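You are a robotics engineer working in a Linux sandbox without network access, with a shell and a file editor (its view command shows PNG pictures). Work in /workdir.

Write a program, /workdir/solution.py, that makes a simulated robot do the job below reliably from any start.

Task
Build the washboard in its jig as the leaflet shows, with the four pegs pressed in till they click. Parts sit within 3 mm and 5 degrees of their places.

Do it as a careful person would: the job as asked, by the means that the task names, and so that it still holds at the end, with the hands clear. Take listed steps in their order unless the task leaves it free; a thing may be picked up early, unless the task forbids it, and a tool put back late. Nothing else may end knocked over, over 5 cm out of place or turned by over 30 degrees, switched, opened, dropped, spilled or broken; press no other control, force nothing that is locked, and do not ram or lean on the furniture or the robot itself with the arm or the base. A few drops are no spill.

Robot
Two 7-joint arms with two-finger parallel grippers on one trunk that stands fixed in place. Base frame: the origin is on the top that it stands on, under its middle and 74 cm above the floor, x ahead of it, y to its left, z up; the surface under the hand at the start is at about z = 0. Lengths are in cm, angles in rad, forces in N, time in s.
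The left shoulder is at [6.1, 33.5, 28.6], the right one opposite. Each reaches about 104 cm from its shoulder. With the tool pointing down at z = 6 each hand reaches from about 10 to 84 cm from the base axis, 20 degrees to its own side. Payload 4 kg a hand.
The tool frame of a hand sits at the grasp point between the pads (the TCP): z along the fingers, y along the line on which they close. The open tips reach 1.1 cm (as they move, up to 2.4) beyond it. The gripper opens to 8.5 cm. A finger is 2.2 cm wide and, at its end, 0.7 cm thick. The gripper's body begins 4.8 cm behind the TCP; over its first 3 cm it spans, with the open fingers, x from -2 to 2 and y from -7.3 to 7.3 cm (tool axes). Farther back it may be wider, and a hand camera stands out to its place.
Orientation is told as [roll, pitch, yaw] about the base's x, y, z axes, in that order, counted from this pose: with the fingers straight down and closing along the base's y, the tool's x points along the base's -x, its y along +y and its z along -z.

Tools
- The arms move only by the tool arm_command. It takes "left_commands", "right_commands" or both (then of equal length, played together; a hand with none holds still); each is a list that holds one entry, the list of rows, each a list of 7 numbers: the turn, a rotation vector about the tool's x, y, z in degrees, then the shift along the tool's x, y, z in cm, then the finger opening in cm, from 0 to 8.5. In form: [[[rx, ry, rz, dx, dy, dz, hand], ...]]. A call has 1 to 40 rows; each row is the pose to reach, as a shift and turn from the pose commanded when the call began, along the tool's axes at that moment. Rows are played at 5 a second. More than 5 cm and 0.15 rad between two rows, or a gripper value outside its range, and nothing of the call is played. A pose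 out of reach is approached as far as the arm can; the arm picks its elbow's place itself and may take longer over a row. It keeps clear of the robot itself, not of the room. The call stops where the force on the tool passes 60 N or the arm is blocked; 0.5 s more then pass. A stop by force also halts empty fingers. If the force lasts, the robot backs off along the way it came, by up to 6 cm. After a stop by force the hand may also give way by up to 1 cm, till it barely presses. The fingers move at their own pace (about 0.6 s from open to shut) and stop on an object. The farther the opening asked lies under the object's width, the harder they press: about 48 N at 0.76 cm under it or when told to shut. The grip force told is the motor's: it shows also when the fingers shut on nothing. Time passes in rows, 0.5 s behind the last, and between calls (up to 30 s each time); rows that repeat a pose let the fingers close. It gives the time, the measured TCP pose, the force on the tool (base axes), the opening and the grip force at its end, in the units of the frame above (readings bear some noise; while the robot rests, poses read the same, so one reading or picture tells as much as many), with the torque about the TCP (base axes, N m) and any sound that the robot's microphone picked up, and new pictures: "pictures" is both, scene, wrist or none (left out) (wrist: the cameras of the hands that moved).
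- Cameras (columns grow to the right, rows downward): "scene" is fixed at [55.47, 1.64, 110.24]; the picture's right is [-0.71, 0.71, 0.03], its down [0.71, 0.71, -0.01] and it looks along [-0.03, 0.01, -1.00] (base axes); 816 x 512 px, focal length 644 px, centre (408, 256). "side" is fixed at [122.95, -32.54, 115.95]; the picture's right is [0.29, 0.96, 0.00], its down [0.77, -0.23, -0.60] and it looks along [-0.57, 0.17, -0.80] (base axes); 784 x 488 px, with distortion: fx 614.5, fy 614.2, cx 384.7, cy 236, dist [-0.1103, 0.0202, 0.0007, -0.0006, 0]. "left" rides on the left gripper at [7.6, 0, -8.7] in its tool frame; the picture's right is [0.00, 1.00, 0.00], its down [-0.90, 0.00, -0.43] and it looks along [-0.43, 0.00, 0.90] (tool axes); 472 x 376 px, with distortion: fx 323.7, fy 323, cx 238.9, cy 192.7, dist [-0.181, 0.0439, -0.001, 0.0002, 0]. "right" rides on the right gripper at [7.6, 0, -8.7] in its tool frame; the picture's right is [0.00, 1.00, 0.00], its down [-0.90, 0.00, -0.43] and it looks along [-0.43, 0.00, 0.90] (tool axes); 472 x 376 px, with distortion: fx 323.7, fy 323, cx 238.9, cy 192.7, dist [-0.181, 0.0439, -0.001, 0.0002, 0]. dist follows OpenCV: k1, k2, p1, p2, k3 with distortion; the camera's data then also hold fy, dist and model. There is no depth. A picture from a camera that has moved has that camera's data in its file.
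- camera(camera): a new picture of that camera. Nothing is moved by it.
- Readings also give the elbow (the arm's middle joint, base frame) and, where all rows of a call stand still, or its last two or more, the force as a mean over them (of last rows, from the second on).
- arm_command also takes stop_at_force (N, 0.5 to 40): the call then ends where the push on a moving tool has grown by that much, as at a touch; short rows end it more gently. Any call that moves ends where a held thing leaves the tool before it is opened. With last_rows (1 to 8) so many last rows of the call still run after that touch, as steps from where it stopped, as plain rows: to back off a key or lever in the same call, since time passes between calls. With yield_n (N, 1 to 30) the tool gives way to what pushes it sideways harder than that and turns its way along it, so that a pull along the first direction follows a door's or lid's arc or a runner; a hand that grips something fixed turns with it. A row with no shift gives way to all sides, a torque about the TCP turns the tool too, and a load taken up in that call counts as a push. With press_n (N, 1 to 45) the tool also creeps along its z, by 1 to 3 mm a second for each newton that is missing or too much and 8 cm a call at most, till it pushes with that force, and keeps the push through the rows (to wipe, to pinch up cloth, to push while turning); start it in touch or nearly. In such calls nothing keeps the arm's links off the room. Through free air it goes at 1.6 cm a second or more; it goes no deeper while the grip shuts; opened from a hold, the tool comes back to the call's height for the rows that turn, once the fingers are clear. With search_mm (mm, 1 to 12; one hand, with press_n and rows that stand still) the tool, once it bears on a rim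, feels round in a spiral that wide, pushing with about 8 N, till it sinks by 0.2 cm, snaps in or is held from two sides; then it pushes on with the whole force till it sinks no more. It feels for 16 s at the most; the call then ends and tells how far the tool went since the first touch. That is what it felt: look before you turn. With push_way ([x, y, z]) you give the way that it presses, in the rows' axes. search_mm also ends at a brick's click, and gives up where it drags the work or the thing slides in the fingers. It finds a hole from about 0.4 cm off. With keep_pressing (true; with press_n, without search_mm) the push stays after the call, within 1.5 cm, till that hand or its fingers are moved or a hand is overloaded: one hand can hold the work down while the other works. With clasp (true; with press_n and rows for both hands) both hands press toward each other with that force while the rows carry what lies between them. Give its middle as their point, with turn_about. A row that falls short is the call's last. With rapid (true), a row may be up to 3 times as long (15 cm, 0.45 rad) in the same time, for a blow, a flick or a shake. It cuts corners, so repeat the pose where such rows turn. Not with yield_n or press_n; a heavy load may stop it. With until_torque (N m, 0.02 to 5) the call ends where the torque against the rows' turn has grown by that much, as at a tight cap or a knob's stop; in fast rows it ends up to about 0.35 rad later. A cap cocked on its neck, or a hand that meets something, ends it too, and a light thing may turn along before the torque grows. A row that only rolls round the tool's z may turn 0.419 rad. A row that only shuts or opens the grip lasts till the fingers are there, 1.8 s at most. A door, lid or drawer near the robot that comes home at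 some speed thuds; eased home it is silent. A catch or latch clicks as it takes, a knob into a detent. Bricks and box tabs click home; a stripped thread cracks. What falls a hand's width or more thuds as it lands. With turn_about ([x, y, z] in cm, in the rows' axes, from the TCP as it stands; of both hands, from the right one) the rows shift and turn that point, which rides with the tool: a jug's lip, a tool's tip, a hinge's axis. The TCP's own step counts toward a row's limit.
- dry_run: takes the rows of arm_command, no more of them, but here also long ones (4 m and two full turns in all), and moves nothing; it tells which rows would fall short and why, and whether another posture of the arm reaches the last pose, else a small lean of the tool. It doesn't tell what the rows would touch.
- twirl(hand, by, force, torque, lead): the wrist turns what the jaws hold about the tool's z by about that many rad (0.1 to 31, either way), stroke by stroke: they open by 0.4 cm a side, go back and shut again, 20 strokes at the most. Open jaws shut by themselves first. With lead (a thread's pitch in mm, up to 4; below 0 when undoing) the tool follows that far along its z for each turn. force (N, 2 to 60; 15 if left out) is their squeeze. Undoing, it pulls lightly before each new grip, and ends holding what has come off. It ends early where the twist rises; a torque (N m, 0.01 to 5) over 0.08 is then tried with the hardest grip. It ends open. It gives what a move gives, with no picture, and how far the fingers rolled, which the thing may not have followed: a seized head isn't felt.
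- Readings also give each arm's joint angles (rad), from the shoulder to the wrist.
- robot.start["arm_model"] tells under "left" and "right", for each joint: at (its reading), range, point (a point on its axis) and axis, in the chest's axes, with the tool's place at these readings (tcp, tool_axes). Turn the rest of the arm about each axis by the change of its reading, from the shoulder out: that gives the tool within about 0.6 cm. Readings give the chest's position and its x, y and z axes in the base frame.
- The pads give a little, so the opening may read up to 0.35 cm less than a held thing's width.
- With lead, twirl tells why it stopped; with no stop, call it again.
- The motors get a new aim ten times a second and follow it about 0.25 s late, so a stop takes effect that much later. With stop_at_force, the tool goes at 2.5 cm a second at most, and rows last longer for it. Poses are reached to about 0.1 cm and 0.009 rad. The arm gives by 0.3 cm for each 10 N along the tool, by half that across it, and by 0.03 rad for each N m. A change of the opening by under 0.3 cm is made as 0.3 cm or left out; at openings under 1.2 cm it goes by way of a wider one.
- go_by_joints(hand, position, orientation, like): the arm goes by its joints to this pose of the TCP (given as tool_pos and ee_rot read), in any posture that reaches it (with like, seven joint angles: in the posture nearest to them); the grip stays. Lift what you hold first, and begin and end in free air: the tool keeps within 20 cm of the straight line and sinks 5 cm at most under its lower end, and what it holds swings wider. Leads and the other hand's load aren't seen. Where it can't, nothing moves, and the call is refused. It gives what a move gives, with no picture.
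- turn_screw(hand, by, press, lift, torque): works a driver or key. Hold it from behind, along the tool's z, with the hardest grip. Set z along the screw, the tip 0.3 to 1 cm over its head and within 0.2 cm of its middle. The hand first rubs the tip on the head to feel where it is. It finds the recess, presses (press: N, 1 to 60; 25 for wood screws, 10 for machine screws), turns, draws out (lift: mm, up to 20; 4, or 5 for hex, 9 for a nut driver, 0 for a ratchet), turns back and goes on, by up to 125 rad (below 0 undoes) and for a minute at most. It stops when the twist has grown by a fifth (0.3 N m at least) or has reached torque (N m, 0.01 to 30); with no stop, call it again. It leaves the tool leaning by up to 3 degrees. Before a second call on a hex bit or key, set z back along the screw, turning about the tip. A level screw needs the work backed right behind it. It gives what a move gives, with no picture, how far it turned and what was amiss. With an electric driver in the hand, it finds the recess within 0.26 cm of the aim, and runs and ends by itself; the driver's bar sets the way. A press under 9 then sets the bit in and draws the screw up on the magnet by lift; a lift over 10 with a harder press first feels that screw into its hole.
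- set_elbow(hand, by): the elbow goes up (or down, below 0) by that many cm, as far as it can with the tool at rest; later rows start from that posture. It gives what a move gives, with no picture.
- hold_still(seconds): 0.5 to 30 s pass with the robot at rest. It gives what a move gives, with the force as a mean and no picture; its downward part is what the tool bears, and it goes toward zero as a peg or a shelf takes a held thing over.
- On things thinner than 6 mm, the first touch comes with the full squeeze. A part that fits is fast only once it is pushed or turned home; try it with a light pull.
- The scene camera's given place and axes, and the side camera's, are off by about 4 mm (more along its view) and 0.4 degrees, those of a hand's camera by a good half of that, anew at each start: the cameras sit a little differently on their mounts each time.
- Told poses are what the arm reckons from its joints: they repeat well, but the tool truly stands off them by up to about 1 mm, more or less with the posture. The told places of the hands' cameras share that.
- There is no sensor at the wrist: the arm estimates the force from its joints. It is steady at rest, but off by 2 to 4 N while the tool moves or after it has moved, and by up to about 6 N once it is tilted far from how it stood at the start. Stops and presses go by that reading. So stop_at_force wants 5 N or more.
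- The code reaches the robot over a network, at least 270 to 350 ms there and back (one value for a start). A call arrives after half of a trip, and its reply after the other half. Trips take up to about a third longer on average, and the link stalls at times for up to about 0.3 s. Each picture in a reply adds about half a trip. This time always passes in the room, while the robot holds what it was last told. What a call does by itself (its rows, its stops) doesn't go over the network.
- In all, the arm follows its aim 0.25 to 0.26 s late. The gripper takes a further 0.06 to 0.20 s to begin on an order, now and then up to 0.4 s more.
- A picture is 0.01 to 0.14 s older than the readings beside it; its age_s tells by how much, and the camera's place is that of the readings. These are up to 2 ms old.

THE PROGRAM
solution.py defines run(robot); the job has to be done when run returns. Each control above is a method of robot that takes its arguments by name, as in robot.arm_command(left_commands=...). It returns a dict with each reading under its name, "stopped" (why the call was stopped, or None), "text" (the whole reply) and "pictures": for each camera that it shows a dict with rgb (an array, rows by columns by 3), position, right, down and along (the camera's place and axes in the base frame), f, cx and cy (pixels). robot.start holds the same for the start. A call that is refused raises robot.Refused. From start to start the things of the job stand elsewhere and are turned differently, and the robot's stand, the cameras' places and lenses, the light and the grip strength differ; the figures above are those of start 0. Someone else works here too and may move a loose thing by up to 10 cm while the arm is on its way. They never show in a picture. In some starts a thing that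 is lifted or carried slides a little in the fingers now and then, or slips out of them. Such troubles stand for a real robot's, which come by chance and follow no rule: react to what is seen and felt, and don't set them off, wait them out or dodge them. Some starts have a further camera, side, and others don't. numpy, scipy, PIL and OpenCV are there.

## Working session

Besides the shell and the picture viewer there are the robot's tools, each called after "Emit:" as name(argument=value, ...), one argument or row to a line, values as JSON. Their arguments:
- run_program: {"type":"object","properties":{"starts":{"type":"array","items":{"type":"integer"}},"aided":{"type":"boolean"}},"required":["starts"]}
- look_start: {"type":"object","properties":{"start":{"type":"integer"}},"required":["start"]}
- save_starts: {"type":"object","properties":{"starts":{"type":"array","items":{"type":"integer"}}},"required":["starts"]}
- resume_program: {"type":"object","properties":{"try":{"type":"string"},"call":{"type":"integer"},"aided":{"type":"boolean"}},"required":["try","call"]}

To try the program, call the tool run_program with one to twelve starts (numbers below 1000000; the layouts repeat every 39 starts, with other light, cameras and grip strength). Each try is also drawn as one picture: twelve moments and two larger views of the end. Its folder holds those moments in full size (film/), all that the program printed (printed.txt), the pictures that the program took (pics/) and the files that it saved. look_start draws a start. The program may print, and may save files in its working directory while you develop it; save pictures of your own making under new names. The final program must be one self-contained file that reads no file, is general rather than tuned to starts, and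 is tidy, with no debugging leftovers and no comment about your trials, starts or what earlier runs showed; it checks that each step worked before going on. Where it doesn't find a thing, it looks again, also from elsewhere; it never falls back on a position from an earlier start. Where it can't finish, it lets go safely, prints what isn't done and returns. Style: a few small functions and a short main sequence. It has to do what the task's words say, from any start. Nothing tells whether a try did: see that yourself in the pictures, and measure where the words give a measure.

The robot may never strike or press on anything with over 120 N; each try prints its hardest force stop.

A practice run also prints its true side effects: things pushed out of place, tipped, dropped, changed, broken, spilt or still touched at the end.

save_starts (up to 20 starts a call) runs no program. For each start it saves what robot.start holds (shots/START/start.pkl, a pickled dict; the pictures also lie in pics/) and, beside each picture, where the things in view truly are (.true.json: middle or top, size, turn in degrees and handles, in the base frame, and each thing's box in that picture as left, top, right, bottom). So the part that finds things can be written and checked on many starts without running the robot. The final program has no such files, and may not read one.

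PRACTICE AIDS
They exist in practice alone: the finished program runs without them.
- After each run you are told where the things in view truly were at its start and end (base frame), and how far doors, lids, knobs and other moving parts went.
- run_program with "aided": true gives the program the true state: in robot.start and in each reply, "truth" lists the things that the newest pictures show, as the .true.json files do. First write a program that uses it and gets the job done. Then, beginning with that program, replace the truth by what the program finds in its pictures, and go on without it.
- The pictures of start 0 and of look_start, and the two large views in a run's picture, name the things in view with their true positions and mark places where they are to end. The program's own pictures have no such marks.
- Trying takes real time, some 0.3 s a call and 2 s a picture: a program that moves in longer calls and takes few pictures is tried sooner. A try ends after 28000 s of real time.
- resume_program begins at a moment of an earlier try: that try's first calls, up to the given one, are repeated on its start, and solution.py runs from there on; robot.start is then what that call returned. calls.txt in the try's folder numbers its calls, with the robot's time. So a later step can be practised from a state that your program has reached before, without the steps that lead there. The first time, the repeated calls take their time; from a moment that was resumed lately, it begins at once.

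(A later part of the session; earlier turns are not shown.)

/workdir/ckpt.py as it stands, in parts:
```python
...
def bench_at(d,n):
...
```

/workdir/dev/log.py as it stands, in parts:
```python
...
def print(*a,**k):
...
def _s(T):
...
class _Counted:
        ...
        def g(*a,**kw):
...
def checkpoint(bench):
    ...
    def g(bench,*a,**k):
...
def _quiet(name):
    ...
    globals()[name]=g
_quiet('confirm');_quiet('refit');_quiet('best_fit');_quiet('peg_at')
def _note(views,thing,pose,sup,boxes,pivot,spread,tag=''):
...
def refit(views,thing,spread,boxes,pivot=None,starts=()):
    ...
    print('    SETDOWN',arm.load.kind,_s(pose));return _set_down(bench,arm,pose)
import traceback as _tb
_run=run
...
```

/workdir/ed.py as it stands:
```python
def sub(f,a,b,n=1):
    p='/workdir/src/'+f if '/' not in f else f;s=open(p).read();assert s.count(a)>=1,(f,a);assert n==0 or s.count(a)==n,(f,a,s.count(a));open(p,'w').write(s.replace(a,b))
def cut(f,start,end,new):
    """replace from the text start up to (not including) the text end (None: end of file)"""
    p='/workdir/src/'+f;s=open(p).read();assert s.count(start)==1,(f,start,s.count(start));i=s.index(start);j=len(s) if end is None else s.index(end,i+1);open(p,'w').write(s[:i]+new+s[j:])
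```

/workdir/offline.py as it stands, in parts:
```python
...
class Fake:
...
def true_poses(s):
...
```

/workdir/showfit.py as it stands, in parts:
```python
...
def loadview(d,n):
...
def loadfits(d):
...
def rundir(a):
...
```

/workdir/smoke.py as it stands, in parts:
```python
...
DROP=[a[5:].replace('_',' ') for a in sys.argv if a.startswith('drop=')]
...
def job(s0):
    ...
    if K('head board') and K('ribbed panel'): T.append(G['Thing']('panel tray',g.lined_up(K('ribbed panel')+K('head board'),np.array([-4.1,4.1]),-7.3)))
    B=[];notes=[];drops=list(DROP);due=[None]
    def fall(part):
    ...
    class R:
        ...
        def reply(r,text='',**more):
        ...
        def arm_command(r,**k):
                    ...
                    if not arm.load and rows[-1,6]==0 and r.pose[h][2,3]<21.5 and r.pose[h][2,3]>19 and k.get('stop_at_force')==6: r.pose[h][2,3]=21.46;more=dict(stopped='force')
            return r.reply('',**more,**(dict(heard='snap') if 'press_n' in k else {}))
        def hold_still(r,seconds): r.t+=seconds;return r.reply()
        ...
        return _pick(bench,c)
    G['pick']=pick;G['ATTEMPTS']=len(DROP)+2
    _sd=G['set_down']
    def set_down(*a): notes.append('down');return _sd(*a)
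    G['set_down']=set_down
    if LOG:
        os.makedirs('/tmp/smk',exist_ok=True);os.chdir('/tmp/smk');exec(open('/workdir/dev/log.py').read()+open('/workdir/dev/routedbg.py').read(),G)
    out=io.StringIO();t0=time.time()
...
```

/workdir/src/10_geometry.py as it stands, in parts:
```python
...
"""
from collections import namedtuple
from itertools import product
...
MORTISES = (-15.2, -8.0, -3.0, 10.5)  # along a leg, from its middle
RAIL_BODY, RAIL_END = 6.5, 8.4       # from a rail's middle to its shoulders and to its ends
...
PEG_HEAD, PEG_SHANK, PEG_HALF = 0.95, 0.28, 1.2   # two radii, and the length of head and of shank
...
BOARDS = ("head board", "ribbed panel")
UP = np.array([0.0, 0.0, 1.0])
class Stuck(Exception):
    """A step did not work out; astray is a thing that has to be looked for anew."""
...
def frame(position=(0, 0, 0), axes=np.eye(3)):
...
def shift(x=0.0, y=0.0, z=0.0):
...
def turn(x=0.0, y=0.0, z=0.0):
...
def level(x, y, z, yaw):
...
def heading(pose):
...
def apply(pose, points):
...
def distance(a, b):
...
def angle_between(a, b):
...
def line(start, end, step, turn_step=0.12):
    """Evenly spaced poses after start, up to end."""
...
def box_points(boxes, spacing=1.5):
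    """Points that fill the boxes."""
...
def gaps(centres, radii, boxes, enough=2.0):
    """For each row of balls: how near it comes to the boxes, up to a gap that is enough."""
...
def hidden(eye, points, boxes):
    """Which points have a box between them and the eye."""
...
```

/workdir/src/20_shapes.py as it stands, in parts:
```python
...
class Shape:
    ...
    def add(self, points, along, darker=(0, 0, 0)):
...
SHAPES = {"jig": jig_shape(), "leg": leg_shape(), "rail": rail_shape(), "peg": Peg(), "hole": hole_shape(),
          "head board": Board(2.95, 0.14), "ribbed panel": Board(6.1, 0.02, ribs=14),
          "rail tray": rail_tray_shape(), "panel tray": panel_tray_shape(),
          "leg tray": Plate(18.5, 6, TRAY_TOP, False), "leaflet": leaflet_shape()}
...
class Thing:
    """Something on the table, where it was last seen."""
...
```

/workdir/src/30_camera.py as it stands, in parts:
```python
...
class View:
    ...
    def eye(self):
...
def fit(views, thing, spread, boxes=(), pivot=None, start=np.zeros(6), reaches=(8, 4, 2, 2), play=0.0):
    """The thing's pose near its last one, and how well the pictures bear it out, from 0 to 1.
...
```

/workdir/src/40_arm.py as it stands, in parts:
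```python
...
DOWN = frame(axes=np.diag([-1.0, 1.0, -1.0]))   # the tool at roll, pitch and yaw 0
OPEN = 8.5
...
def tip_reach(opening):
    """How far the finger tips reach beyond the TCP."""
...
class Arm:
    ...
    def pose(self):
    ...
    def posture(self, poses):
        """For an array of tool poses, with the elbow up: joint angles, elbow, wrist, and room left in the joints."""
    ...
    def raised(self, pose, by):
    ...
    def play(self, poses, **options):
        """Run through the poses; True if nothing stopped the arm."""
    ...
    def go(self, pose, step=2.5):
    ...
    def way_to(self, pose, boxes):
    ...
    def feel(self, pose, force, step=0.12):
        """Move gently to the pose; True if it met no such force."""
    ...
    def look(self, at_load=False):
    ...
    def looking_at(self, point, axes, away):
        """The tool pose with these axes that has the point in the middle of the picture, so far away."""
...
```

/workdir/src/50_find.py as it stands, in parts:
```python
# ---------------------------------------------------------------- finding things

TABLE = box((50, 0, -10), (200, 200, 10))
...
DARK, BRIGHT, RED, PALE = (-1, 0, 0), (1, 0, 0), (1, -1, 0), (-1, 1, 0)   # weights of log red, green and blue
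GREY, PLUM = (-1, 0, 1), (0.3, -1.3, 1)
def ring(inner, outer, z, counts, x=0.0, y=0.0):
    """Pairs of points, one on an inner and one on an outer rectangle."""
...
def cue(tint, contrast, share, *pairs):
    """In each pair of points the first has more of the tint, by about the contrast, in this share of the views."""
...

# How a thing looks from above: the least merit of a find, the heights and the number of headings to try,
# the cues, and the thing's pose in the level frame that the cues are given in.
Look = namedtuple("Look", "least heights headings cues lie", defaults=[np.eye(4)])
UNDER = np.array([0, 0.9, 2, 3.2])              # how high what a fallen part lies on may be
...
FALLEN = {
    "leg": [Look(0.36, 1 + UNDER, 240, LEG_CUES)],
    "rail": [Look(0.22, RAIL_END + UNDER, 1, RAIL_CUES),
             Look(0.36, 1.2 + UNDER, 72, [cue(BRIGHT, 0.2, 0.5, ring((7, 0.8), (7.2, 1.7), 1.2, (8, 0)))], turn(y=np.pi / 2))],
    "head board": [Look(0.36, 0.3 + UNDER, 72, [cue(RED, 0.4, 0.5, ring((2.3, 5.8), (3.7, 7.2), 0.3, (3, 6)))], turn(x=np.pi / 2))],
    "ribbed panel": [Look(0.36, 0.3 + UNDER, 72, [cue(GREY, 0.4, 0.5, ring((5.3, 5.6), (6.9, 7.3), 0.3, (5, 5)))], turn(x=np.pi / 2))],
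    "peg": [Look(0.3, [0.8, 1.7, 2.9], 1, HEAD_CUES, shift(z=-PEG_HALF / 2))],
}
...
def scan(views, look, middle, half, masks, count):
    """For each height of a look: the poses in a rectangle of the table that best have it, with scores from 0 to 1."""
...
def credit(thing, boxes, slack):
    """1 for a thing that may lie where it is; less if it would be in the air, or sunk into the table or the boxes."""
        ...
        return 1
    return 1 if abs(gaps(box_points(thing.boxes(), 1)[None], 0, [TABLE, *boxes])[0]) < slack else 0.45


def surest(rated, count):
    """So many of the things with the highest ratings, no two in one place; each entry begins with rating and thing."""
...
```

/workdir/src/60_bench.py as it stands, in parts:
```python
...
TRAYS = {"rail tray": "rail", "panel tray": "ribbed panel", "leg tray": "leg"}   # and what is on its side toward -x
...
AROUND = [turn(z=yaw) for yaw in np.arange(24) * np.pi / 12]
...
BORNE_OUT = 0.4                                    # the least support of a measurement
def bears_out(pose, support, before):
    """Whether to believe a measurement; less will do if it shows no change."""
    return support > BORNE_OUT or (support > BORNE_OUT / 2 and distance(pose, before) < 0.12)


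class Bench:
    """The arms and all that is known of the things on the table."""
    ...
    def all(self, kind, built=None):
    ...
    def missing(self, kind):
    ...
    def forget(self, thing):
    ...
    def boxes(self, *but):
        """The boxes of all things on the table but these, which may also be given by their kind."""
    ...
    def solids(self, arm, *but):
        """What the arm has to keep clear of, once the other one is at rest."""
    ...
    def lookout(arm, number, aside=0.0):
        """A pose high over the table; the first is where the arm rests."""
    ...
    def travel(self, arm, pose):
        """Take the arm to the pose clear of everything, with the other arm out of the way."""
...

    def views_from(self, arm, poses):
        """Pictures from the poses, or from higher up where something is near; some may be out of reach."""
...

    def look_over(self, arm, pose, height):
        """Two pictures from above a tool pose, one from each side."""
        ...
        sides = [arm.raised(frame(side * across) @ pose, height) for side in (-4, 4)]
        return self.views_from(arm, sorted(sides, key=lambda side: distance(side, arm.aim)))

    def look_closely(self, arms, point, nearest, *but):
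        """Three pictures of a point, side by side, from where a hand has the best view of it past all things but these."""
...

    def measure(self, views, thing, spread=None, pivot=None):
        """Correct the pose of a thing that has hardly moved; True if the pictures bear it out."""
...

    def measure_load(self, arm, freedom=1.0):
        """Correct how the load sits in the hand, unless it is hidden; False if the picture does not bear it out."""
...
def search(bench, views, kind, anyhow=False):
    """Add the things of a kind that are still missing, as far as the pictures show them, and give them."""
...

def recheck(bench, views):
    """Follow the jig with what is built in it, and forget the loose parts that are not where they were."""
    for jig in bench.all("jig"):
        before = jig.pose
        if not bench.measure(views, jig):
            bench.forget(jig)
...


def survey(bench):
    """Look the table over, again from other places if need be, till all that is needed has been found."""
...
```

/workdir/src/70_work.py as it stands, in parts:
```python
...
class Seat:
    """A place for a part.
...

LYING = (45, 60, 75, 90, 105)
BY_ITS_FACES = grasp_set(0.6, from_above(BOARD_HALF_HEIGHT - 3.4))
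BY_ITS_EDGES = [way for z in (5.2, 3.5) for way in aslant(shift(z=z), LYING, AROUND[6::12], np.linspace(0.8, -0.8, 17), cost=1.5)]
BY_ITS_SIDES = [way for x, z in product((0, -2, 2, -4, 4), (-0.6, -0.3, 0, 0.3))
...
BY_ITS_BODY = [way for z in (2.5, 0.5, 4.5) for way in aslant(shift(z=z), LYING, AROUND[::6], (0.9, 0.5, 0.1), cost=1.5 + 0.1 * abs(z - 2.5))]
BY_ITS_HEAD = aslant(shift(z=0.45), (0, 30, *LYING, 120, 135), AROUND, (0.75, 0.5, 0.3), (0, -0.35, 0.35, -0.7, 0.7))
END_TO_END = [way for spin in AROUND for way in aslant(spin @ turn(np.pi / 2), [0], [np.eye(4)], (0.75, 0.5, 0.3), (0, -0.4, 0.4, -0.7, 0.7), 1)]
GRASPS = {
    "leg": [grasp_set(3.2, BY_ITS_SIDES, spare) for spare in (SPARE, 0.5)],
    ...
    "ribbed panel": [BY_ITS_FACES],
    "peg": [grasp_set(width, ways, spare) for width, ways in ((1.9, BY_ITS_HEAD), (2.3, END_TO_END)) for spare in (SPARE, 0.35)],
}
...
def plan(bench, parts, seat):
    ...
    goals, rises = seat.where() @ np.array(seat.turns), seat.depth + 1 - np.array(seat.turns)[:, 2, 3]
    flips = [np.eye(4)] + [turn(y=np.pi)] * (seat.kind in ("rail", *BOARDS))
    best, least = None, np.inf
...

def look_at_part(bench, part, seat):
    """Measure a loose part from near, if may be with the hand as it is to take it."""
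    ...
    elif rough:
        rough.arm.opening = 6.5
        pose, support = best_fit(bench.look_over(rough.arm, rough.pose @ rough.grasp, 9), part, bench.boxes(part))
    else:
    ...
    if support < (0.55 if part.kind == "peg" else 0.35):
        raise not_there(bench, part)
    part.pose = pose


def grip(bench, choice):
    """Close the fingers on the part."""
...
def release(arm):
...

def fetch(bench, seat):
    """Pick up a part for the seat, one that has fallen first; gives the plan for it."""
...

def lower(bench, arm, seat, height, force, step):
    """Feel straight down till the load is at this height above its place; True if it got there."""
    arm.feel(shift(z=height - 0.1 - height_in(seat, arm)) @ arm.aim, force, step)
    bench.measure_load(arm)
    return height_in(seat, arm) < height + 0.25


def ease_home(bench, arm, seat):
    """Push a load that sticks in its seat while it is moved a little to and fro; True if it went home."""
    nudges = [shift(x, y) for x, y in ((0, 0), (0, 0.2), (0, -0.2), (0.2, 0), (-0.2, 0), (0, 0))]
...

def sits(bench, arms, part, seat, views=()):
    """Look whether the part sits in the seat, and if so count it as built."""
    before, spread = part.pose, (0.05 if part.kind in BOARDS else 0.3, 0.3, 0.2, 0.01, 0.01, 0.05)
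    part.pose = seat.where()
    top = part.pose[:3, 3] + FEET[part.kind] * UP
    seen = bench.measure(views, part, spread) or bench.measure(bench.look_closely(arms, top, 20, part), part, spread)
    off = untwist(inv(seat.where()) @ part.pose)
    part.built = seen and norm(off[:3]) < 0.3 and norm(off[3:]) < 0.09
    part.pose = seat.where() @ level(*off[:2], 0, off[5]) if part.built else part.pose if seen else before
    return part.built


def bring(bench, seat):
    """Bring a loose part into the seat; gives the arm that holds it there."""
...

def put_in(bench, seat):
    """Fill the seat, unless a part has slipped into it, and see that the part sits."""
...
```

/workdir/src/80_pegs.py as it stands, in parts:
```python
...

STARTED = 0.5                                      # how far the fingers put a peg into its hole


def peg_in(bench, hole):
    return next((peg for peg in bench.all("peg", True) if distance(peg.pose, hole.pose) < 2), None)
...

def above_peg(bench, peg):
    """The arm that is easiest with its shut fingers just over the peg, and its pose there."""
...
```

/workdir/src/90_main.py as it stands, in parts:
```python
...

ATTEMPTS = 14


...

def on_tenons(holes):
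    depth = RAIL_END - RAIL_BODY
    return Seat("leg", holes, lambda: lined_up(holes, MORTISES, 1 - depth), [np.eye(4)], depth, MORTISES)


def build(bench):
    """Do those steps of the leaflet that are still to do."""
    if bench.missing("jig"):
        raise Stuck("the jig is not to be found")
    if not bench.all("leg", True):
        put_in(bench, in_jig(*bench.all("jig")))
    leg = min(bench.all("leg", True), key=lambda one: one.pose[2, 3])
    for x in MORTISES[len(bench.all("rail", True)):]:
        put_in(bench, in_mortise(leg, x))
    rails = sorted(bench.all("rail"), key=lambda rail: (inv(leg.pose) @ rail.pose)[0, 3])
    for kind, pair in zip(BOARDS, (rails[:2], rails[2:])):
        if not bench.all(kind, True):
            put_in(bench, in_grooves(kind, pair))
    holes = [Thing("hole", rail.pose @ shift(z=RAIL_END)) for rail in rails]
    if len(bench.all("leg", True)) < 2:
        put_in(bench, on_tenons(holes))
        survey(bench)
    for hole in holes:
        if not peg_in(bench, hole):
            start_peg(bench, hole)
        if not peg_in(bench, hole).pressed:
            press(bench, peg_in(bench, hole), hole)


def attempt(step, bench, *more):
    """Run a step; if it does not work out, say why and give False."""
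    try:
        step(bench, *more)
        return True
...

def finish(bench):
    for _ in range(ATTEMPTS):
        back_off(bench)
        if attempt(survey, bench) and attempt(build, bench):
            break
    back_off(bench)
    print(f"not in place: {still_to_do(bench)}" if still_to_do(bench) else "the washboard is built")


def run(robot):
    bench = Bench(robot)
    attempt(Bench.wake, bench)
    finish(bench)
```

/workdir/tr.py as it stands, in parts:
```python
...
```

```bash
cd /workdir; python3 - <<'E'
from ed import *
sub('50_find.py','''    return 1 if abs(gaps(box_points(thing.boxes(), 1)[None], 0, [TABLE, *boxes])[0]) < slack else 0.45
''','''    points = box_points(thing.boxes(), 1)
    here, lower = gaps(np.array([points, points - slack * UP]), 0, [TABLE, *boxes])
    return 1 if here > -slack and lower < min(0, here - 0.1) else 0.45
''')
E
cat > t_cue.py <<'E'
from ckpt import *
import offline
from multiprocessing import Pool
LIE=turn(y=np.pi/2)
def strip(a,b,za=1.2,zb=1.2,n=8): return [((x,s*a,za),(x,s*b,zb)) for x in np.linspace(-5.6,5.6,n) for s in(-1,1)]
def ends(a,b): return [((s*a,y,1.2),(s*b,y,1.2)) for s in(-1,1) for y in(-.95,.95)]
LOOKS={'now':FALLEN['rail'][1].cues,
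 'b.3':[cue(BRIGHT,.3,.5,strip(.8,1.7))],
 'b.3lo':[cue(BRIGHT,.3,.3,strip(.8,1.7))],
 'groove':[cue(DARK,.4,.5,strip(0,.8))],
 'b+red':[cue(BRIGHT,.25,.5,strip(.8,1.7)),cue(RED,.1,.5,strip(.5,3.5))],
 'red':[cue(RED,.12,.5,strip(.5,3.5))],
}
def job(a):
    name,d,b,ns,T=a
    b=bench_at(d,b) if isinstance(b,int) else b();V=[loadview(d,n) for n in ns];out=[]
    for k,c in LOOKS.items():
        S=list(scan(V,Look(.36,1.2+UNDER,72,c,LIE),T[0]+[5,-4],(25,25),b.boxes('jig',*TRAYS),12))
        S=surest([(s*credit(t,b.boxes(),1.3),t,s) for p,s in S for t in [Thing('rail',p,True)]],30)
        r=[next(('%d(%.2f)'%(i,s) for i,(_,t,s) in enumerate(S) if norm(t.pose[:2,3]-u)<2),'-') for u in T]
        out.append('%s %s'%(k,','.join(r)))
    return name+' '+' | '.join(out)
import t_ck,functools
def b025(s):
    d=rundir('025/%d'%s);I=pickle.load(open(d+'/info.pkl','rb'));b=Bench(Fake(s))
    b.things=[Thing(k,p) for k,p,t in true_poses(s) if k in('jig','leaflet','rail tray','leg tray') or (k in SHAPES and k!='peg' and any(norm(p[:3,3]-u['centre'])<.5 for u in I['truth']))];return b
J=[('59/%d'%n,'runs/026_start59',ck,range(n,n+10),[np.array([59.4,-44.2])]) for ck,n in ((180,57),(271,89),(271,99),(365,117),(365,127),(365,137),(513,160),(552,173))]
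J+=[('51','runs/026_start51',100,range(29,39),[np.array([60.5,-25.2])])]
for s in (0,5,11,13,17,22):
    d=rundir('025/%d'%s);I=pickle.load(open(d+'/info.pkl','rb'));T=[np.array(t['centre'][:2]) for t in I['truth'] if t['name']=='washboard rail' and t['centre'][2]<5]
    if T: J.append(('025/%d'%s,d,functools.partial(b025,s),I['survey'],T))
with Pool(2) as P:
    for o in P.imap(job,J): print(o,flush=True)
E
export OMP_NUM_THREADS=1; python3 t_cue.py 2>&1 | tail -20
```

```text
59/57 now 0(0.85) | b.3 1(0.63) | b.3lo 1(0.63) | groove 0(0.84) | b+red 0(0.62) | red -
59/89 now 13(0.59) | b.3 12(0.48) | b.3lo 0(0.55) | groove 1(0.80) | b+red - | red 0(0.78)
59/99 now 0(0.96) | b.3 0(0.86) | b.3lo 1(0.73) | groove 0(0.87) | b+red 0(0.80) | red 1(0.66)
59/117 now - | b.3 - | b.3lo - | groove - | b+red - | red -
59/127 now - | b.3 - | b.3lo - | groove - | b+red - | red -
59/137 now - | b.3 - | b.3lo - | groove - | b+red - | red -
59/160 now 17(0.55) | b.3 7(0.51) | b.3lo 8(0.50) | groove 0(0.84) | b+red 0(0.63) | red 18(0.80)
59/173 now 10(0.59) | b.3 0(0.55) | b.3lo 0(0.54) | groove 0(0.83) | b+red 0(0.67) | red 18(0.78)
51 now 0(1.00) | b.3 0(0.99) | b.3lo 0(0.96) | groove 0(1.00) | b+red 0(0.84) | red 0(0.84)
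025/0 now 5(0.84),0(1.00),3(0.94) | b.3 6(0.70),0(0.97),- | b.3lo 6(0.72),0(0.97),9(0.62) | groove 7(0.63),2(0.89),21(0.60) | b+red 4(0.77),1(0.87),0(0.90) | red 7(0.78),3(0.82),0(0.95)
025/5 now 1(1.00),2(0.91) | b.3 0(0.99),1(0.88) | b.3lo 0(1.00),1(0.85) | groove 1(0.88),0(0.97) | b+red 25(0.77),1(0.91) | red -,2(0.99)
025/11 now 1(1.00),0(1.00) | b.3 0(1.00),1(0.97) | b.3lo 0(1.00),1(0.96) | groove 0(0.78),- | b+red 2(0.87),0(0.93) | red 4(0.80),0(0.95)
025/17 now 0(1.00) | b.3 0(0.99) | b.3lo 0(0.99) | groove 0(0.76) | b+red 0(0.94) | red 0(0.90)
025/22 now 6(0.93),8(0.93),0(0.98) | b.3 12(0.78),2(0.88),0(0.90) | b.3lo -,1(0.87),0(0.90) | groove 24(0.51),5(0.70),0(0.98) | b+red -,11(0.79),5(0.83) | red -,-,9(0.88)
```

```bash
cd /workdir; python3 - <<'E'
from ed import *
# ---- finder
sub('50_find.py','''             Look(0.36, 1.2 + UNDER, 72, [cue(BRIGHT, 0.2, 0.5, ring((7, 0.8), (7.2, 1.7), 1.2, (8, 0)))], turn(y=np.pi / 2))],
    "head board": [Look(0.36, 0.3 + UNDER, 72, [cue(RED, 0.4, 0.5, ring((2.3, 5.8), (3.7, 7.2), 0.3, (3, 6)))], turn(x=np.pi / 2))],
    "ribbed panel": [Look(0.36, 0.3 + UNDER, 72, [cue(GREY, 0.4, 0.5, ring((5.3, 5.6), (6.9, 7.3), 0.3, (5, 5)))], turn(x=np.pi / 2))],
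''','''             lying_look(BRIGHT, 0.2, ring((7, 0.8), (7.2, 1.7), 1.2, (8, 0)), turn(y=np.pi / 2)),
             lying_look(DARK, 0.4, ring((7, 0), (7, 0.8), 1.2, (8, 0)), turn(y=np.pi / 2))],     # with a groove on top
    "head board": [lying_look(RED, 0.4, ring((2.3, 5.8), (3.7, 7.2), 0.3, (3, 6)), turn(x=np.pi / 2))],
    "ribbed panel": [lying_look(GREY, 0.4, ring((5.3, 5.6), (6.9, 7.3), 0.3, (5, 5)), turn(x=np.pi / 2))],
''')
sub('50_find.py','''# How a thing looks from above''','''def lying_look(tint, contrast, pairs, lie):
    return Look(0.36, pairs[0][0][2] + UNDER, 72, [cue(tint, contrast, 0.5, pairs)], lie)


# How a thing looks from above''')
# ---- bench
cut('60_bench.py','    def views_from(','    def look_over(','''    def views_from(self, arm, poses, opening=OPEN):
        """Pictures from the poses, or from higher up where something is near; some may be out of reach."""
        views, arm.opening = [], 0 if arm.load else opening
        for pose in poses:
            tries = np.array([arm.raised(pose, by) for by in (0, 3, 6, 10)])
            free = self.free(arm, tries)
            if free.any() and arm.way_to(tries[free][0], self.solids(arm)):
                self.travel(arm, tries[free][0])
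                views.append(arm.look())
        return views

''')
sub('60_bench.py','''key=lambda side: distance(side, arm.aim)))''','''key=lambda side: distance(side, arm.aim)), 6.5)''')
cut('60_bench.py','    def look_closely(','    def measure(','''    def look_closely(self, arms, point, nearest, *but, facing=None):
        """Three pictures of a point, side by side, from where a hand has the best view of it past all things but these.

        facing is the direction from which it is seen best, if that is not from above.
        """
        around, boxes, options = point + np.r_[np.eye(3), -np.eye(2, 3)], self.boxes(*but), []
        for arm in arms:
            arm.opening = 0 if arm.load else OPEN
            for way, tilt, farther in product(AROUND[::2], (0, 0.45 if facing is None else -0.4), (0, 5, 11)):
                middle = arm.looking_at(point, way @ DOWN @ turn(y=tilt), nearest + farther)
                poses = np.array([middle @ shift(y=y) for y in (-5, 0, 5)])
                room = arm.posture(poses)[3].min()
                if room > 0 and self.free(arm, poses).all():
                    hid = np.mean([hidden(eye, around, boxes) for eye in (poses @ arm.camera)[:, :3, 3]])
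                    slant = tilt / 3 if facing is None else 2 * facing @ (middle @ arm.camera)[:3, 2]
                    effort = distance(arm.aim, middle) / 200 + angle_between(arm.aim, middle) / 30
                    options.append((hid + farther / 30 + slant + effort - min(room, 0.4), arm, poses))
        return self.views_from(*min(options, key=lambda option: option[0])[1:]) if options else []

''')
cut('60_bench.py','def recheck(','def survey(','''def still_stands(bench, views, part):
    """False if pictures from afar and from near show that a built part is not in its place."""
    def gone(pictures):
        return 0 < refit(pictures, part, part.spread, bench.boxes(part))[1] < 0.35

    return not (gone(views) and gone(bench.look_closely(bench.arms, part.pose[:3, 3], 34, part)))


def recheck(bench, views):
    """Follow the jig with what is built in it, and forget the parts that are not where they were."""
    for jig in bench.all("jig"):
        before = jig.pose
        if not bench.measure(views, jig):
            bench.forget(jig)
            if not search(bench, views, "jig"):
                bench.things.append(jig)
        for thing in bench.things:
            if thing.built:
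                thing.pose = bench.all("jig")[0].pose @ inv(before) @ thing.pose
    bench.things = [thing for thing in bench.things if thing.built or thing.kind != "peg"]
    for thing in bench.things[:]:
        if thing.built:
            if thing.kind in ("leg", "rail") and not still_stands(bench, views, thing):
                bench.forget(thing)
        elif not bench.measure(views, thing) and thing.kind in FALLEN:
            bench.forget(thing)


''')
sub('60_bench.py','''        recheck(bench, views)
        for kind in kinds:
''','''        recheck(bench, views)
        for kind in kinds:
            for lead in bench.leads.get(kind, [])[:1] if bench.missing(kind) and not first else []:
                views += bench.look_closely(bench.arms, lead * [1, 1, 0] + 5 * aside * UP, 46)
''')
# ---- work
cut('70_work.py','END_TO_END = ','GRASPS = ','''BY_HEAD_AND_TIP = [way for spin, skew in product(AROUND[::2], np.radians([0, -35, 35, -55, 55]))
                   for way in aslant(spin @ turn(np.pi / 2) @ turn(z=skew), [0], [np.eye(4)], (0.75, 0.5, 0.3), ASIDE, 1 + abs(skew))]
''')
sub('70_work.py','''AROUND, (0.75, 0.5, 0.3), (0, -0.35, 0.35, -0.7, 0.7))''','''AROUND, (0.75, 0.5, 0.3), ASIDE)''')
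sub('70_work.py','LYING = (45, 60, 75, 90, 105)\n','LYING = (45, 60, 75, 90, 105)\nASIDE = (0, -0.35, 0.35, -0.7, 0.7)\n')
sub('70_work.py','(2.3, END_TO_END)','(2.3, BY_HEAD_AND_TIP)')
sub('70_work.py','product(AROUND[::2], np.radians([0, -35','product(AROUND, np.radians([0, -35')
sub('70_work.py','''[turn(y=np.pi)] * (seat.kind in ("rail", *BOARDS))''','''[turn(y=np.pi)] * (seat.kind in BOARDS)''')
sub('70_work.py','''        rough.arm.opening = 6.5
''','')
sub('70_work.py','''def look_at_part(''','''def right_way_up(bench, rail):
    """The pose of a fallen rail that has its z toward the end with the hole."""
    def likely(pose):
        hole = Thing("hole", pose @ shift(z=RAIL_END))
        if abs(pose[2, 2]) > 0.8:
            return pose[2, 2]
        views = bench.look_closely(bench.arms, hole.pose[:3, 3], 17, rail, facing=pose[:3, 2])
        return fit(views, hole, (0.15, 0.15, 0.1, 0.01, 0.01, 0.01), bench.boxes(), reaches=(4, 2, 2))[1] or 0.45

    return max([rail.pose, rail.pose @ turn(y=np.pi)], key=likely)


def look_at_part(''')
sub('70_work.py','''        raise not_there(bench, part)
    part.pose = pose
''','''        raise not_there(bench, part)
    part.pose = pose
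    if part.kind == "rail" and part.fallen:
        part.pose = right_way_up(bench, part)
''')
cut('70_work.py','def fetch(','# ------------------','''def ways_out(bench, part):
    """Level shifts that give a lying part more room for a hand, the best first."""
    middle, points, boxes = part.pose[:3, 3], box_points(part.boxes()), bench.boxes(part)
    points[:, 2] = points[:, 2].min() + 0.6
    shifts = np.array([length * way[:3, 0] for length, way in product((2, 4, 6, 9), AROUND)])
    rooms = np.array([gaps(points + share * shifts[:, None], 0, boxes, 3) for share in np.linspace(0, 1, 7)])
    overhead = gaps((middle + 10 * UP + np.r_[shifts, [0 * UP]])[:, None], 0, boxes, 10)
    inward = norm(middle - bench.all("jig")[0].pose[:3, 3]) - norm(middle + shifts - bench.all("jig")[0].pose[:3, 3], axis=1)
    gains = rooms[-1] - rooms[0] + 0.4 * (overhead[:-1] - overhead[-1]) + 0.03 * inward - 0.1 * norm(shifts, axis=1)
    gains[rooms.min(0) < rooms[0] - 0.2] = 0
    return shifts[np.argsort(-gains)[:np.sum(gains > 0)]]


def drag(bench, part):
    """Slide a lying part clear of what hems it in, with the shut fingers pressed on it; True if there was a way to."""
    if part.kind == "peg" or np.ptp(box_points(part.boxes())[:, 2]) > 7:
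        return False
    thickness = {"leg": 1.0, "rail": 1.2}.get(part.kind, 0.3)
    poses = frame(part.pose[:3, 3] + (thickness + tip_reach(0)) * UP) @ np.array(AROUND) @ DOWN
    for by, arm in product(ways_out(bench, part)[:12], sorted(bench.arms, key=lambda arm: norm(arm.shoulder - part.pose[:3, 3]))):
        strains = np.max([strain(bench, arm, part, frame(share * by) @ poses, [0], 4) for share in (0, 0.5, 1)], axis=0)
        if np.isfinite(strains.min()):
            arm.opening, start = 0, poses[strains.argmin()]
            bench.travel(arm, arm.raised(start, 3))
            if arm.feel(shift(z=-1) @ start, 6):
                raise not_there(bench, part)
            arm.play([arm.aim] * 5 + line(arm.aim, frame(by) @ arm.aim, 0.3), press_n=8)
            part.pose, part.fallen = frame(by) @ part.pose, True
            arm.go(arm.raised(arm.aim, 6))
            return True
    return False


def fetch(bench, seat):
    """Pick up a part for the seat, one that has fallen first; gives the plan for it."""
    parts = sorted(bench.all(seat.kind, False), key=lambda part: not part.fallen)
    if len(parts) > 1 and not parts[0].fallen:
        handiest = plan(bench, parts, seat)
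        parts.sort(key=lambda part: not (handiest and part is handiest.part))
    for part in parts:
        for tries in range(4):
            look_at_part(bench, part, seat)
            choice = plan(bench, [part], seat)
            if choice:
                pick(bench, choice)
                return choice
            if tries == 3 or not (lay_out(bench, part, seat) or drag(bench, part)):
                break
    raise Stuck(f"there is no {seat.kind} that a hand can take to its place")


''')
cut('70_work.py','def lower(','def ease_home(','''def lower(bench, arm, seat, height, force, step):
    """Feel straight down till the load is at this height above its place; True if it got there."""
    beyond_it = 0.45 if seat.kind == "peg" else 0.1      # a peg has to be pushed, and the arm gives
    arm.feel(shift(z=height - beyond_it - height_in(seat, arm)) @ arm.aim, force, step)
    bench.measure_load(arm)
    return height_in(seat, arm) < height + 0.3


''')
cut('70_work.py','def sits(','def bring(','''def sits(bench, arms, part, seat, views=()):
    """Look whether the part sits in the seat, and if so count it as built."""
    before, spread = part.pose, (0.05 if part.kind in BOARDS else 0.3, 0.3, 0.3, 0.01, 0.015, 0.05)
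    part.pose = seat.where()
    top = part.pose[:3, 3] + FEET[part.kind] * UP
    seen = bench.measure(views, part, spread) or bench.measure(bench.look_closely(arms, top, 20, part), part, spread)
    off = inv(seat.where()) @ part.pose
    part.built = seen and norm(apply(off, seat.feet) - seat.feet, axis=1).max() < 0.33 and abs(heading(off)) < 0.09
    part.pose = seat.where() @ level(*off[:2, 3], 0, heading(off)) if part.built else part.pose if seen else before
    return part.built


''')
cut('70_work.py','def put_in(',None,'''def built_in(bench, seat):
    return next((part for part in bench.all(seat.kind, True) if distance(part.pose, seat.where()) < 2), None)


def put_in(bench, seat):
    """Fill the seat, unless a part has slipped into it, and see that the part sits; gives the part."""
    for part in bench.all(seat.kind, False):
        if distance(part.pose, seat.where()) < 1 and sits(bench, bench.arms, part, seat):
            return part
    arm = bring(bench, seat)
    part = arm.load
    release(arm)
    part.pose, part.fallen = seat.where(), True
    if not sits(bench, [arm], part, seat, bench.look_over(arm, arm.aim, 3)):
        raise Stuck(f"the {part.kind} does not sit in its place", part)
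    return part


''')
# ---- pegs
cut('80_pegs.py','def peg_in(','def above_peg(','''def start_peg(bench, seat):
    """Put a peg so far into the hole that it stays there; gives the peg."""
    arm = bring(bench, seat)
    peg, arm.load.built = arm.load, True
    release(arm)
    return peg


''')
sub('80_pegs.py','''STARTED = 0.5                                      # how far the fingers put a peg into its hole


''','''
''')
# ---- main
sub('90_main.py','ATTEMPTS = 14\n','ATTEMPTS = 6                                       # at one step of the leaflet\n')
cut('90_main.py','def on_tenons(','def attempt(','''def on_tenons(holes):
    """The leg sticks just short of the rails' shoulders while it is held, and settles once it is let go."""
    depth = RAIL_END - RAIL_BODY
    return Seat("leg", holes, lambda: lined_up(holes, MORTISES, 1 - depth), [shift(z=0.4)], depth, MORTISES)


def in_hole(hole, depth=0.5):
    """A peg that is only started."""
    return Seat("peg", [hole], lambda: hole.pose @ shift(z=PEG_HALF - depth), AROUND, depth)


def build(bench):
    """Do those steps of the leaflet that are still to do."""
    def fill(seat, step=put_in):
        return built_in(bench, seat) or step(bench, seat)

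    if bench.missing("jig"):
        raise Stuck("the jig is not to be found")
    leg = fill(in_jig(*bench.all("jig")))
    rails = [fill(in_mortise(leg, x)) for x in MORTISES]
    fill(in_grooves("head board", rails[:2]))
    fill(in_grooves("ribbed panel", rails[2:]))
    holes = [Thing("hole", rail.pose @ shift(z=RAIL_END)) for rail in rails]
    fill(on_tenons(holes))
    if not bench.all("peg"):
        survey(bench)
    for hole in holes:
        peg = fill(in_hole(hole), start_peg)
        if not peg.pressed:
            press(bench, peg, hole)


''')
cut('90_main.py','def finish(','def run(','''def finish(bench):
    """Build, and after each trouble look the table over and go on, as long as that leads somewhere."""
    failures = Counter()
    while failures[still_to_do(bench)] < ATTEMPTS:
        back_off(bench)
        if attempt(survey, bench) and attempt(build, bench):
            break
        failures[still_to_do(bench)] += 1
    back_off(bench)
    print(f"not in place: {still_to_do(bench)}" if still_to_do(bench) else "the washboard is built")


''')
sub('10_geometry.py','from collections import namedtuple','from collections import Counter, namedtuple')
E
./build.sh; grep -n "opening" src/*.py | grep -v "^src/40" | cut -c1-150
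```

```text
1769 solution.py
src/60_bench.py:51:        return arm.clearance(poses, max(arm.gap, arm.opening), self.solids(arm), box_points(arm.load_boxes())) > 1.2
src/60_bench.py:79:    def views_from(self, arm, poses, opening=OPEN):
src/60_bench.py:81:        views, arm.opening = [], 0 if arm.load else opening
src/60_bench.py:103:            arm.opening = 0 if arm.load else OPEN
src/70_work.py:7:# How to move a part: the pose that it is taken to have, the tool's pose in its frame, the openings of the fingers
src/70_work.py:9:Plan = namedtuple("Plan", "part pose arm grasp openings way")
src/70_work.py:26:    """From pairs of a pose of the finger tips and what speaks against it: tool poses, costs and the openings."""
src/70_work.py:61:def strain(bench, arm, part, poses, openings, rise):
src/70_work.py:69:    for opening in openings:
src/70_work.py:71:            free[able] = np.minimum(free[able], arm.clearance(poses[able], opening, bench.solids(arm, part)))
src/70_work.py:90:    for (grasps, costs, openings), part, flip, arm in product(GRASPS[seat.kind], parts, flips, bench.arms):
src/70_work.py:94:        taking = costs + strain(bench, arm, part, pose @ grasps, openings, 4)
src/70_work.py:100:            total = taking[k] + strain(bench, arm, part, tools, openings, rises)
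src/70_work.py:106:            if total[j] < least and route(arm, *ends, bench.solids(arm, part), openings[1], load, [0.5]):
src/70_work.py:107:                best, least = Plan(part, pose, arm, grasps[k], openings, seat.turns[j]), total[j]
src/70_work.py:151:    part.pose, arm.width = choice.pose, choice.openings[0]
src/70_work.py:153:    arm.set_opening(choice.openings[1])
src/70_work.py:162:    arm.set_opening(0)
src/70_work.py:192:    arm.set_opening(arm.width + SPARE)
src/70_work.py:259:            arm.opening, start = 0, poses[strains.argmin()]
src/80_pegs.py:25:    arm.opening = 0
src/90_main.py:92:    if arm.opening == 0:
src/90_main.py:93:        arm.set_opening(min(arm.gap + SPARE, OPEN))
```

```bash
cd /workdir; export OMP_NUM_THREADS=1; python3 - <<'E'
from ed import *
sub('50_find.py','else 0.45\n','else 0.6\n')
sub('70_work.py','frame(by) @ arm.aim, 0.3), press_n=8)','frame(by) @ arm.aim, 0.5), press_n=8)')
E
cat > t_sits.py <<'E'
from ckpt import *
for d in sorted(glob.glob('runs/026_*'))[:8]:
    out=[]
    for f in loadfits(d):
        if f['spread'] is None or f['pivot'] is not None or tuple(np.round(f['spread'][1:],3))!=(0.3,0.2,0.01,0.01,0.05): continue
        V=[loadview(d,n) for n in f['views']];k=f['kind']
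        feet=np.array([(x,0,-FEET[k]) for x in {'leg':(-15,15),'rail':(0,),'head board':(-3.6,3.6),'ribbed panel':(-6.7,6.7)}[k]])
        sp=(0.05 if k in BOARDS else 0.3, 0.3, 0.3, 0.01, 0.015, 0.05);r=[]
        for ch in [np.eye(4),shift(z=-.45)]+([shift(z=-.35)@turn(y=.023)] if k=='leg' else []):
            pr=f['prior']@ch;p,s=refit(V,Thing(k,pr),sp,f['boxes']);off=inv(pr)@p
            r.append('%.2f(%.0f)'%(norm(apply(off,feet)-feet,axis=1).max(),s*10))
        out.append(k[:2]+' '+'/'.join(r))
    print(d[-2:],'; '.join(out))
E
python3 t_sits.py
```

```text
39 le 0.09(6)/0.50(8)/0.64(7); ra 0.07(8)/0.47(8); ra 0.11(8)/0.53(8); ra 0.03(8)/0.45(8); ra 0.09(8)/0.45(8); he 0.06(10)/0.54(9); ri 0.14(9)/0.55(10); le 0.09(9)/0.41(9)/0.59(9)
40 le 0.12(10)/0.48(10)/0.71(10); ra 0.05(9)/0.42(9); ra 0.05(8)/0.45(8); ra 0.07(8)/0.39(8); ra 0.05(8)/0.42(8); he 0.07(7)/0.50(7); ri 0.13(10)/0.52(10); le 0.09(10)/0.44(10)/0.66(10)
44 le 0.11(9)/0.44(8)/0.66(9); ra 0.08(9)/0.39(9); ra 0.07(9)/0.44(9); ra 0.05(9)/0.41(9); ra 0.06(8)/0.39(8); he 0.10(7)/0.49(9); ri 0.10(10)/0.47(8); le 0.10(9)/0.48(9)/0.65(8)
46 le 0.16(10)/0.57(10)/0.78(9); ra 0.06(9)/0.48(9); ra 0.08(8)/0.45(8); ra 0.08(9)/0.45(9); ra 0.10(8)/0.52(8); he 0.19(7)/0.13(5); ri 0.18(8)/0.61(8); le 0.12(7)/0.50(8)/0.70(7)
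47 le 0.17(7)/0.53(7)/0.65(7); ra 0.05(9)/0.44(8); ra 0.08(9)/0.41(9); ra 0.06(7)/0.47(7); ra 0.05(8)/0.43(8); he 0.05(9)/0.20(8); ri 0.06(9)/0.49(9); le 0.07(9)/0.40(9)/0.62(9)
50 le 0.09(10)/0.48(10)/0.70(9); ra 0.06(9)/0.50(9); ra 0.09(8)/0.48(8); ra 0.10(9)/0.44(9); ra 0.07(10)/0.44(10); he 0.10(7)/0.31(7); ri 0.22(9)/0.63(9); le 0.10(10)/0.44(10)/0.66(10)
51 le 0.17(10)/0.54(10)/0.74(9); ra 0.08(8)/0.36(9); ra 0.12(8)/0.51(8); ra 0.11(9)/0.45(9); ra 0.06(8)/0.44(8); he 0.00(0)/0.00(0); he 0.02(1)/0.08(2); he 0.00(0)/0.00(0); he 0.05(1)/0.07(2); he 0.00(0)/0.00(0); he 0.11(1)/0.25(2); he 0.00(0)/0.00(0); he 0.11(2)/0.07(2); he 0.00(0)/0.00(0); he 0.62(2)/0.11(1)
56 le 0.09(10)/0.44(10)/0.65(10); ra 0.08(8)/0.50(8); ra 0.10(8)/0.52(8); ra 0.07(9)/0.46(9); ra 0.06(9)/0.44(8)
```

```bash
cd /workdir; for s in 39 44 46 47 50; do grep -hE "fit#.* sup 0\.[23]" runs/026_start$s/log.txt | sed 's/views \[[^]]*\]//; s/-> \[[^]]*\]//; s/  */ /g' | cut -c1-100 | sed "s/^/$s/"; done | head -40; export OMP_NUM_THREADS=1; time python3 t_pegplan.py 2 18 19 4 13 15
```

```text
39 fit#4 leg INHAND sup 0.35 delta [0.04 0.00 -0.02 | 0.0 -0.2 0.0]
39 fit#143 peg AT [ 86.05 -45.75 0.8 ] axis [ 0.46 0.61 -0.64] sup 0.20 delta [0.62 -0.06 0.48 | -58.9
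44 fit#77 head board INHAND sup 0.35 delta [-0.55 0.01 0.94 | -0.1 19.2 0.0]
44 fit#211 peg sup 0.31 delta [-0.03 -0.04 0.00 | 0.0 -0.0 0.1]
46 fit#131 peg INHAND sup 0.24 delta [-0.02 -0.01 -0.16 | -0.0 -0.1 0.0]
47 fit#153 peg AT [ 86.41 -45.8 0.8 ] axis [-0.43 -0.38 -0.82] sup 0.26 delta [1.75 1.29 0.51 | 150.5 multiprocessing.pool.RemoteTraceback: 
"""
Traceback (most recent call last):
  File "/workdir/t_pegplan.py", line 24, in job
    seat=Seat("peg",[hole],lambda:hole.pose@shift(z=PEG_HALF-STARTED),AROUND,STARTED)
                                                                             ^^^^^^^
NameError: name 'STARTED' is not defined
"""

The above exception was the direct cause of the following exception:

Traceback (most recent call last):
  File "/workdir/t_pegplan.py", line 33, in <module>
    for o in P.imap(job,[int(a) for a in sys.argv[1:]] or range(39)): print(o,flush=True)
             ~~~~~~^^^^^^^^^^^^^^^^^^^^^^^^^^^^^^^^^^^^^^^^^^^^^^^^^
NameError: name 'STARTED' is not defined

real	0m0.873s
user	0m0.718s
sys	0m0.102s
```

```bash
cd /workdir; export OMP_NUM_THREADS=1; python3 - <<'E'
from ed import *
sub('60_bench.py','support > BORNE_OUT / 2 and','support > 0.7 * BORNE_OUT and')
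sub('/workdir/t_pegplan.py','Seat("peg",[hole],lambda:hole.pose@shift(z=PEG_HALF-STARTED),AROUND,STARTED)','in_hole(hole)')
sub('/workdir/smoke.py',"G['ATTEMPTS']=len(DROP)+2","G['ATTEMPTS']=2")
sub('/workdir/smoke.py',"    _sd=G['set_down']\n","""    _dr=G['drag']
    def drag(b,p):
        P=p.pose;dragging[0]=1;ok=_dr(b,p);dragging[0]=0;notes.append('drag%.0f'%g.distance(P,p.pose) if ok else 'nodrag');return ok
    G['drag']=drag
    _sd=G['set_down']
""")
sub('/workdir/smoke.py',"due=[None]","due=[None];dragging=[0]")
sub('/workdir/smoke.py',"            return r.reply('',**more,","            if dragging[0] and k.get('stop_at_force'): r.pose[[h for h in r.pose if h+'_commands' in k][0]][2,3]+=1;more=dict(stopped='force')\n            return r.reply('',**more,")
sub('/workdir/dev/log.py',"import traceback as _tb","""_drag=drag
def drag(bench,part):
    p=part.pose;checkpoint(bench);r=_drag(bench,part);print('    DRAG',part.kind,r,_s(p),'by',(part.pose-p)[:3,3]);return r
_rwu=right_way_up
def right_way_up(bench,rail):
    r=_rwu(bench,rail);print('    WAYUP axis',r[:3,2]);return r
import traceback as _tb""")
sub('/workdir/dev/log.py',"_quiet('confirm');","""_fit=fit
def fit(views,thing,*a,**k):
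    r=_fit(views,thing,*a,**k)
    if not _QUIET[0]: _note(views,thing,*r,a[1],None,a[0],'PLAIN')
    return r
_quiet('confirm');""")
E
time python3 t_pegplan.py 2 18 19 4 13 15; time python3 smoke.py drop=rail drop=head_board drop=leg 0 1 2 3 5 7 11 17 | cut -c1-420
```

```text
2:  t90 LLxx | t90 LDLL
18:  t90 LLLL | t96 LxxL | t180 L
19:  t90 LxxL | t90 LLLL
4:  t96 Lxxx | t90 DLLL
13:  t90 Lxxx | t180 L | t90 LLLL
15:  t90 DDLL | t97 xxxx | t90 LLLL
0: t1318 n715 cpu21 lle rra DROP(47,-18,1.2) lra90 down rra0 rra rra rra rhe DROP(34,32,0.3) lhe75 rri rle DROP(54,12,1.8) rle0 rpe75 rpe0 rpe30 rpe0 | the rail slipped out of the hand ; the head board slipped out of the hand ; the leg slipped out of the hand ; OK
1: t853 n457 cpu16 lle DROP(43,2,2.0) lle0 rra DROP(58,-19,2.0) drag9 lra45 rra rra rra lhe DROP(66,22,0.3) drag4 nodrag | the leg slipped out of the hand ; the rail slipped out of the hand ; the head board slipped out of the hand ; there is no head board that a hand can take to its place ; not in place: 1 x leg, 1 x head board, 1 x ribbed panel, 4 x peg
2: t690 n383 cpu14 lle DROP(48,5,2.0) rle0 rra rra rra rra lhe DROP(58,-12,1.1) lhe90 down lhe60 down | the leg slipped out of the hand ; the head board slipped out of the hand ; the left arm has no free way ; not in place: 1 x leg, 1 x head board, 1 x ribbed panel, 4 x peg
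3: t874 n472 cpu20 rle DROP(59,9,1.8) lle0 rra DROP(28,-8,1.2) drag6 lra75 down lra0 rra rra rra lhe DROP(51,49,0.3) drag2 nodrag | the leg slipped out of the hand ; the rail slipped out of the hand ; the head board slipped out of the hand ; there is no head board that a hand can take to its place ; not in place: 1 x leg, 1 x head board, 1 x ribbed panel, 4 x peg
5: t644 n355 cpu11 lle rra rra rra DROP(47,1,1.2) rra75 rra rhe DROP(39,-15,0.3) drag2 nodrag | the rail slipped out of the hand ; the head board slipped out of the hand ; there is no head board that a hand can take to its place ; not in place: 1 x leg, 1 x head board, 1 x ribbed panel, 4 x peg
7: t721 n402 cpu10 lle rra rra rra DROP(45,-46,1.2) rra60 down rra0 rra lhe DROP(35,25,0.3) lhe60 down | the rail slipped out of the hand ; the head board slipped out of the hand ; the left arm has no free way ; not in place: 1 x leg, 1 x head board, 1 x ribbed panel, 4 x peg
11: t1480 n781 cpu35 lle DROP(49,-0,2.0) lle0 rra DROP(57,0,2.0) rra60 rra rra rra lhe DROP(60,26,0.3) rhe60 lri rle rpe90 down lpe90 rpe75 rpe60 down lpe45 rpe0 | the leg slipped out of the hand ; the rail slipped out of the hand ; the head board slipped out of the hand ; OK
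17: t665 n363 cpu11 lle rra DROP(35,-27,1.2) lra45 rra rra rra lhe DROP(37,-19,0.3) drag2 nodrag | the rail slipped out of the hand ; the head board slipped out of the hand ; there is no head board that a hand can take to its place ; not in place: 1 x leg, 1 x head board, 1 x ribbed panel, 4 x peg
real	0m35.349s
user	1m6.292s
sys	0m0.657s
src:630: UserWarning: Gimbal lock detected. Setting third angle to zero since it is not possible to uniquely determine all angles.
src:630: UserWarning: Gimbal lock detected. Setting third angle to zero since it is not possible to uniquely determine all angles.

real	1m17.436s
user	2m17.387s
sys	0m0.462s
```

```bash
cd /workdir; export OMP_NUM_THREADS=1; cat > t_headplan.py <<'E'
"""which lying head boards can be brought to the seat?"""
from offline import *
from multiprocessing import Pool
def setup(s):
    b=Bench(Fake(s));P=true_poses(s)
    for k,p,t in P:
        if k in('jig','leaflet','rail tray','leg tray','ribbed panel'): b.things.append(Thing(k,p))
    K=lambda k:[Thing(k,p) for j,p,t in P if j==k]
    if not b.all('leaflet'): b.things.append(Thing('leaflet',level(22,-20,0,2.36)))
    b.things.append(Thing('panel tray',lined_up(K('ribbed panel')+K('head board'),np.array([-4.1,4.1]),-7.3)))
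    jig=b.all('jig')[0];B=[Thing('leg',jig.pose@shift(z=2))]+[Thing('rail',jig.pose@shift(x,z=9.5)) for x in MORTISES]
    for t in B: t.built=True
    b.things+=B+[max(K('leg'),key=lambda t:distance(t.pose,jig.pose))]
    for a in b.arms: a.aim=b.lookout(a,0)
    return b,in_grooves('head board',b.all('rail')[:2]),K('head board')[0]
def seat_options(s):
    b,seat,_=setup(s);part=Thing('head board',shift(z=-50),True);b.things.append(part)
    grasps,costs,op=GRASPS['head board'][1];goals,rises=seat.where()@np.array(seat.turns),seat.depth+1-np.array(seat.turns)[:,2,3];out=set()
    for arm in b.arms:
        for g in grasps:
            if abs((g@shift(z=tip_reach(5.9)))[1,3])>.25: continue
            st=strain(b,arm,part,goals@g,op,rises)
            for j in np.flatnonzero(np.isfinite(st)):
                T=goals[j]@g;out.add((arm.hand[0],round(np.degrees(np.arccos(-g[2,2]))),'out' if T[:2,2]@T[:2,3]>0 else 'in','camup' if T[2,0]>0 else 'camdn'))
    return '%d %s'%(s,' '.join('%s%d%s%s'%(a,b,c,d[3:]) for a,b,c,d in sorted(out)))
if __name__=='__main__':
    with Pool(2) as P:
        for o in P.imap(seat_options,[0,1,2,3,5,7,11,17,31,8,22]): print(o,flush=True)
E
python3 t_headplan.py
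```

```text
0 l45indn l45inup l60indn l60inup l75indn l75inup r45outdn r45outup
1 l45outdn l45outup l60outdn l60outup r45outdn r45outup
2 l45outdn l45outup l60outdn l60outup r45outdn r45outup
3 l45outdn l45outup l60outdn l60outup r45outdn r45outup
5 l45indn l45inup l60indn l60inup l75indn l75inup r45outdn r45outup
7 l45outdn l45outup l60outdn l60outup r45outdn r45outup
11 l45outdn l45outup r45outdn r45outup r60outdn r60outup
17 l45outdn l45outup l60outdn l60outup r45outdn r45outup
31 l45indn l45inup l45outdn l45outup l60indn l60inup l60outdn l60outup l75indn l75inup l90indn
8 l45indn l45inup l60indn l60inup l75indn l75inup r45outdn r45outup
22 l45outdn l45outup l60outdn l60outup r45outdn r45outup
```

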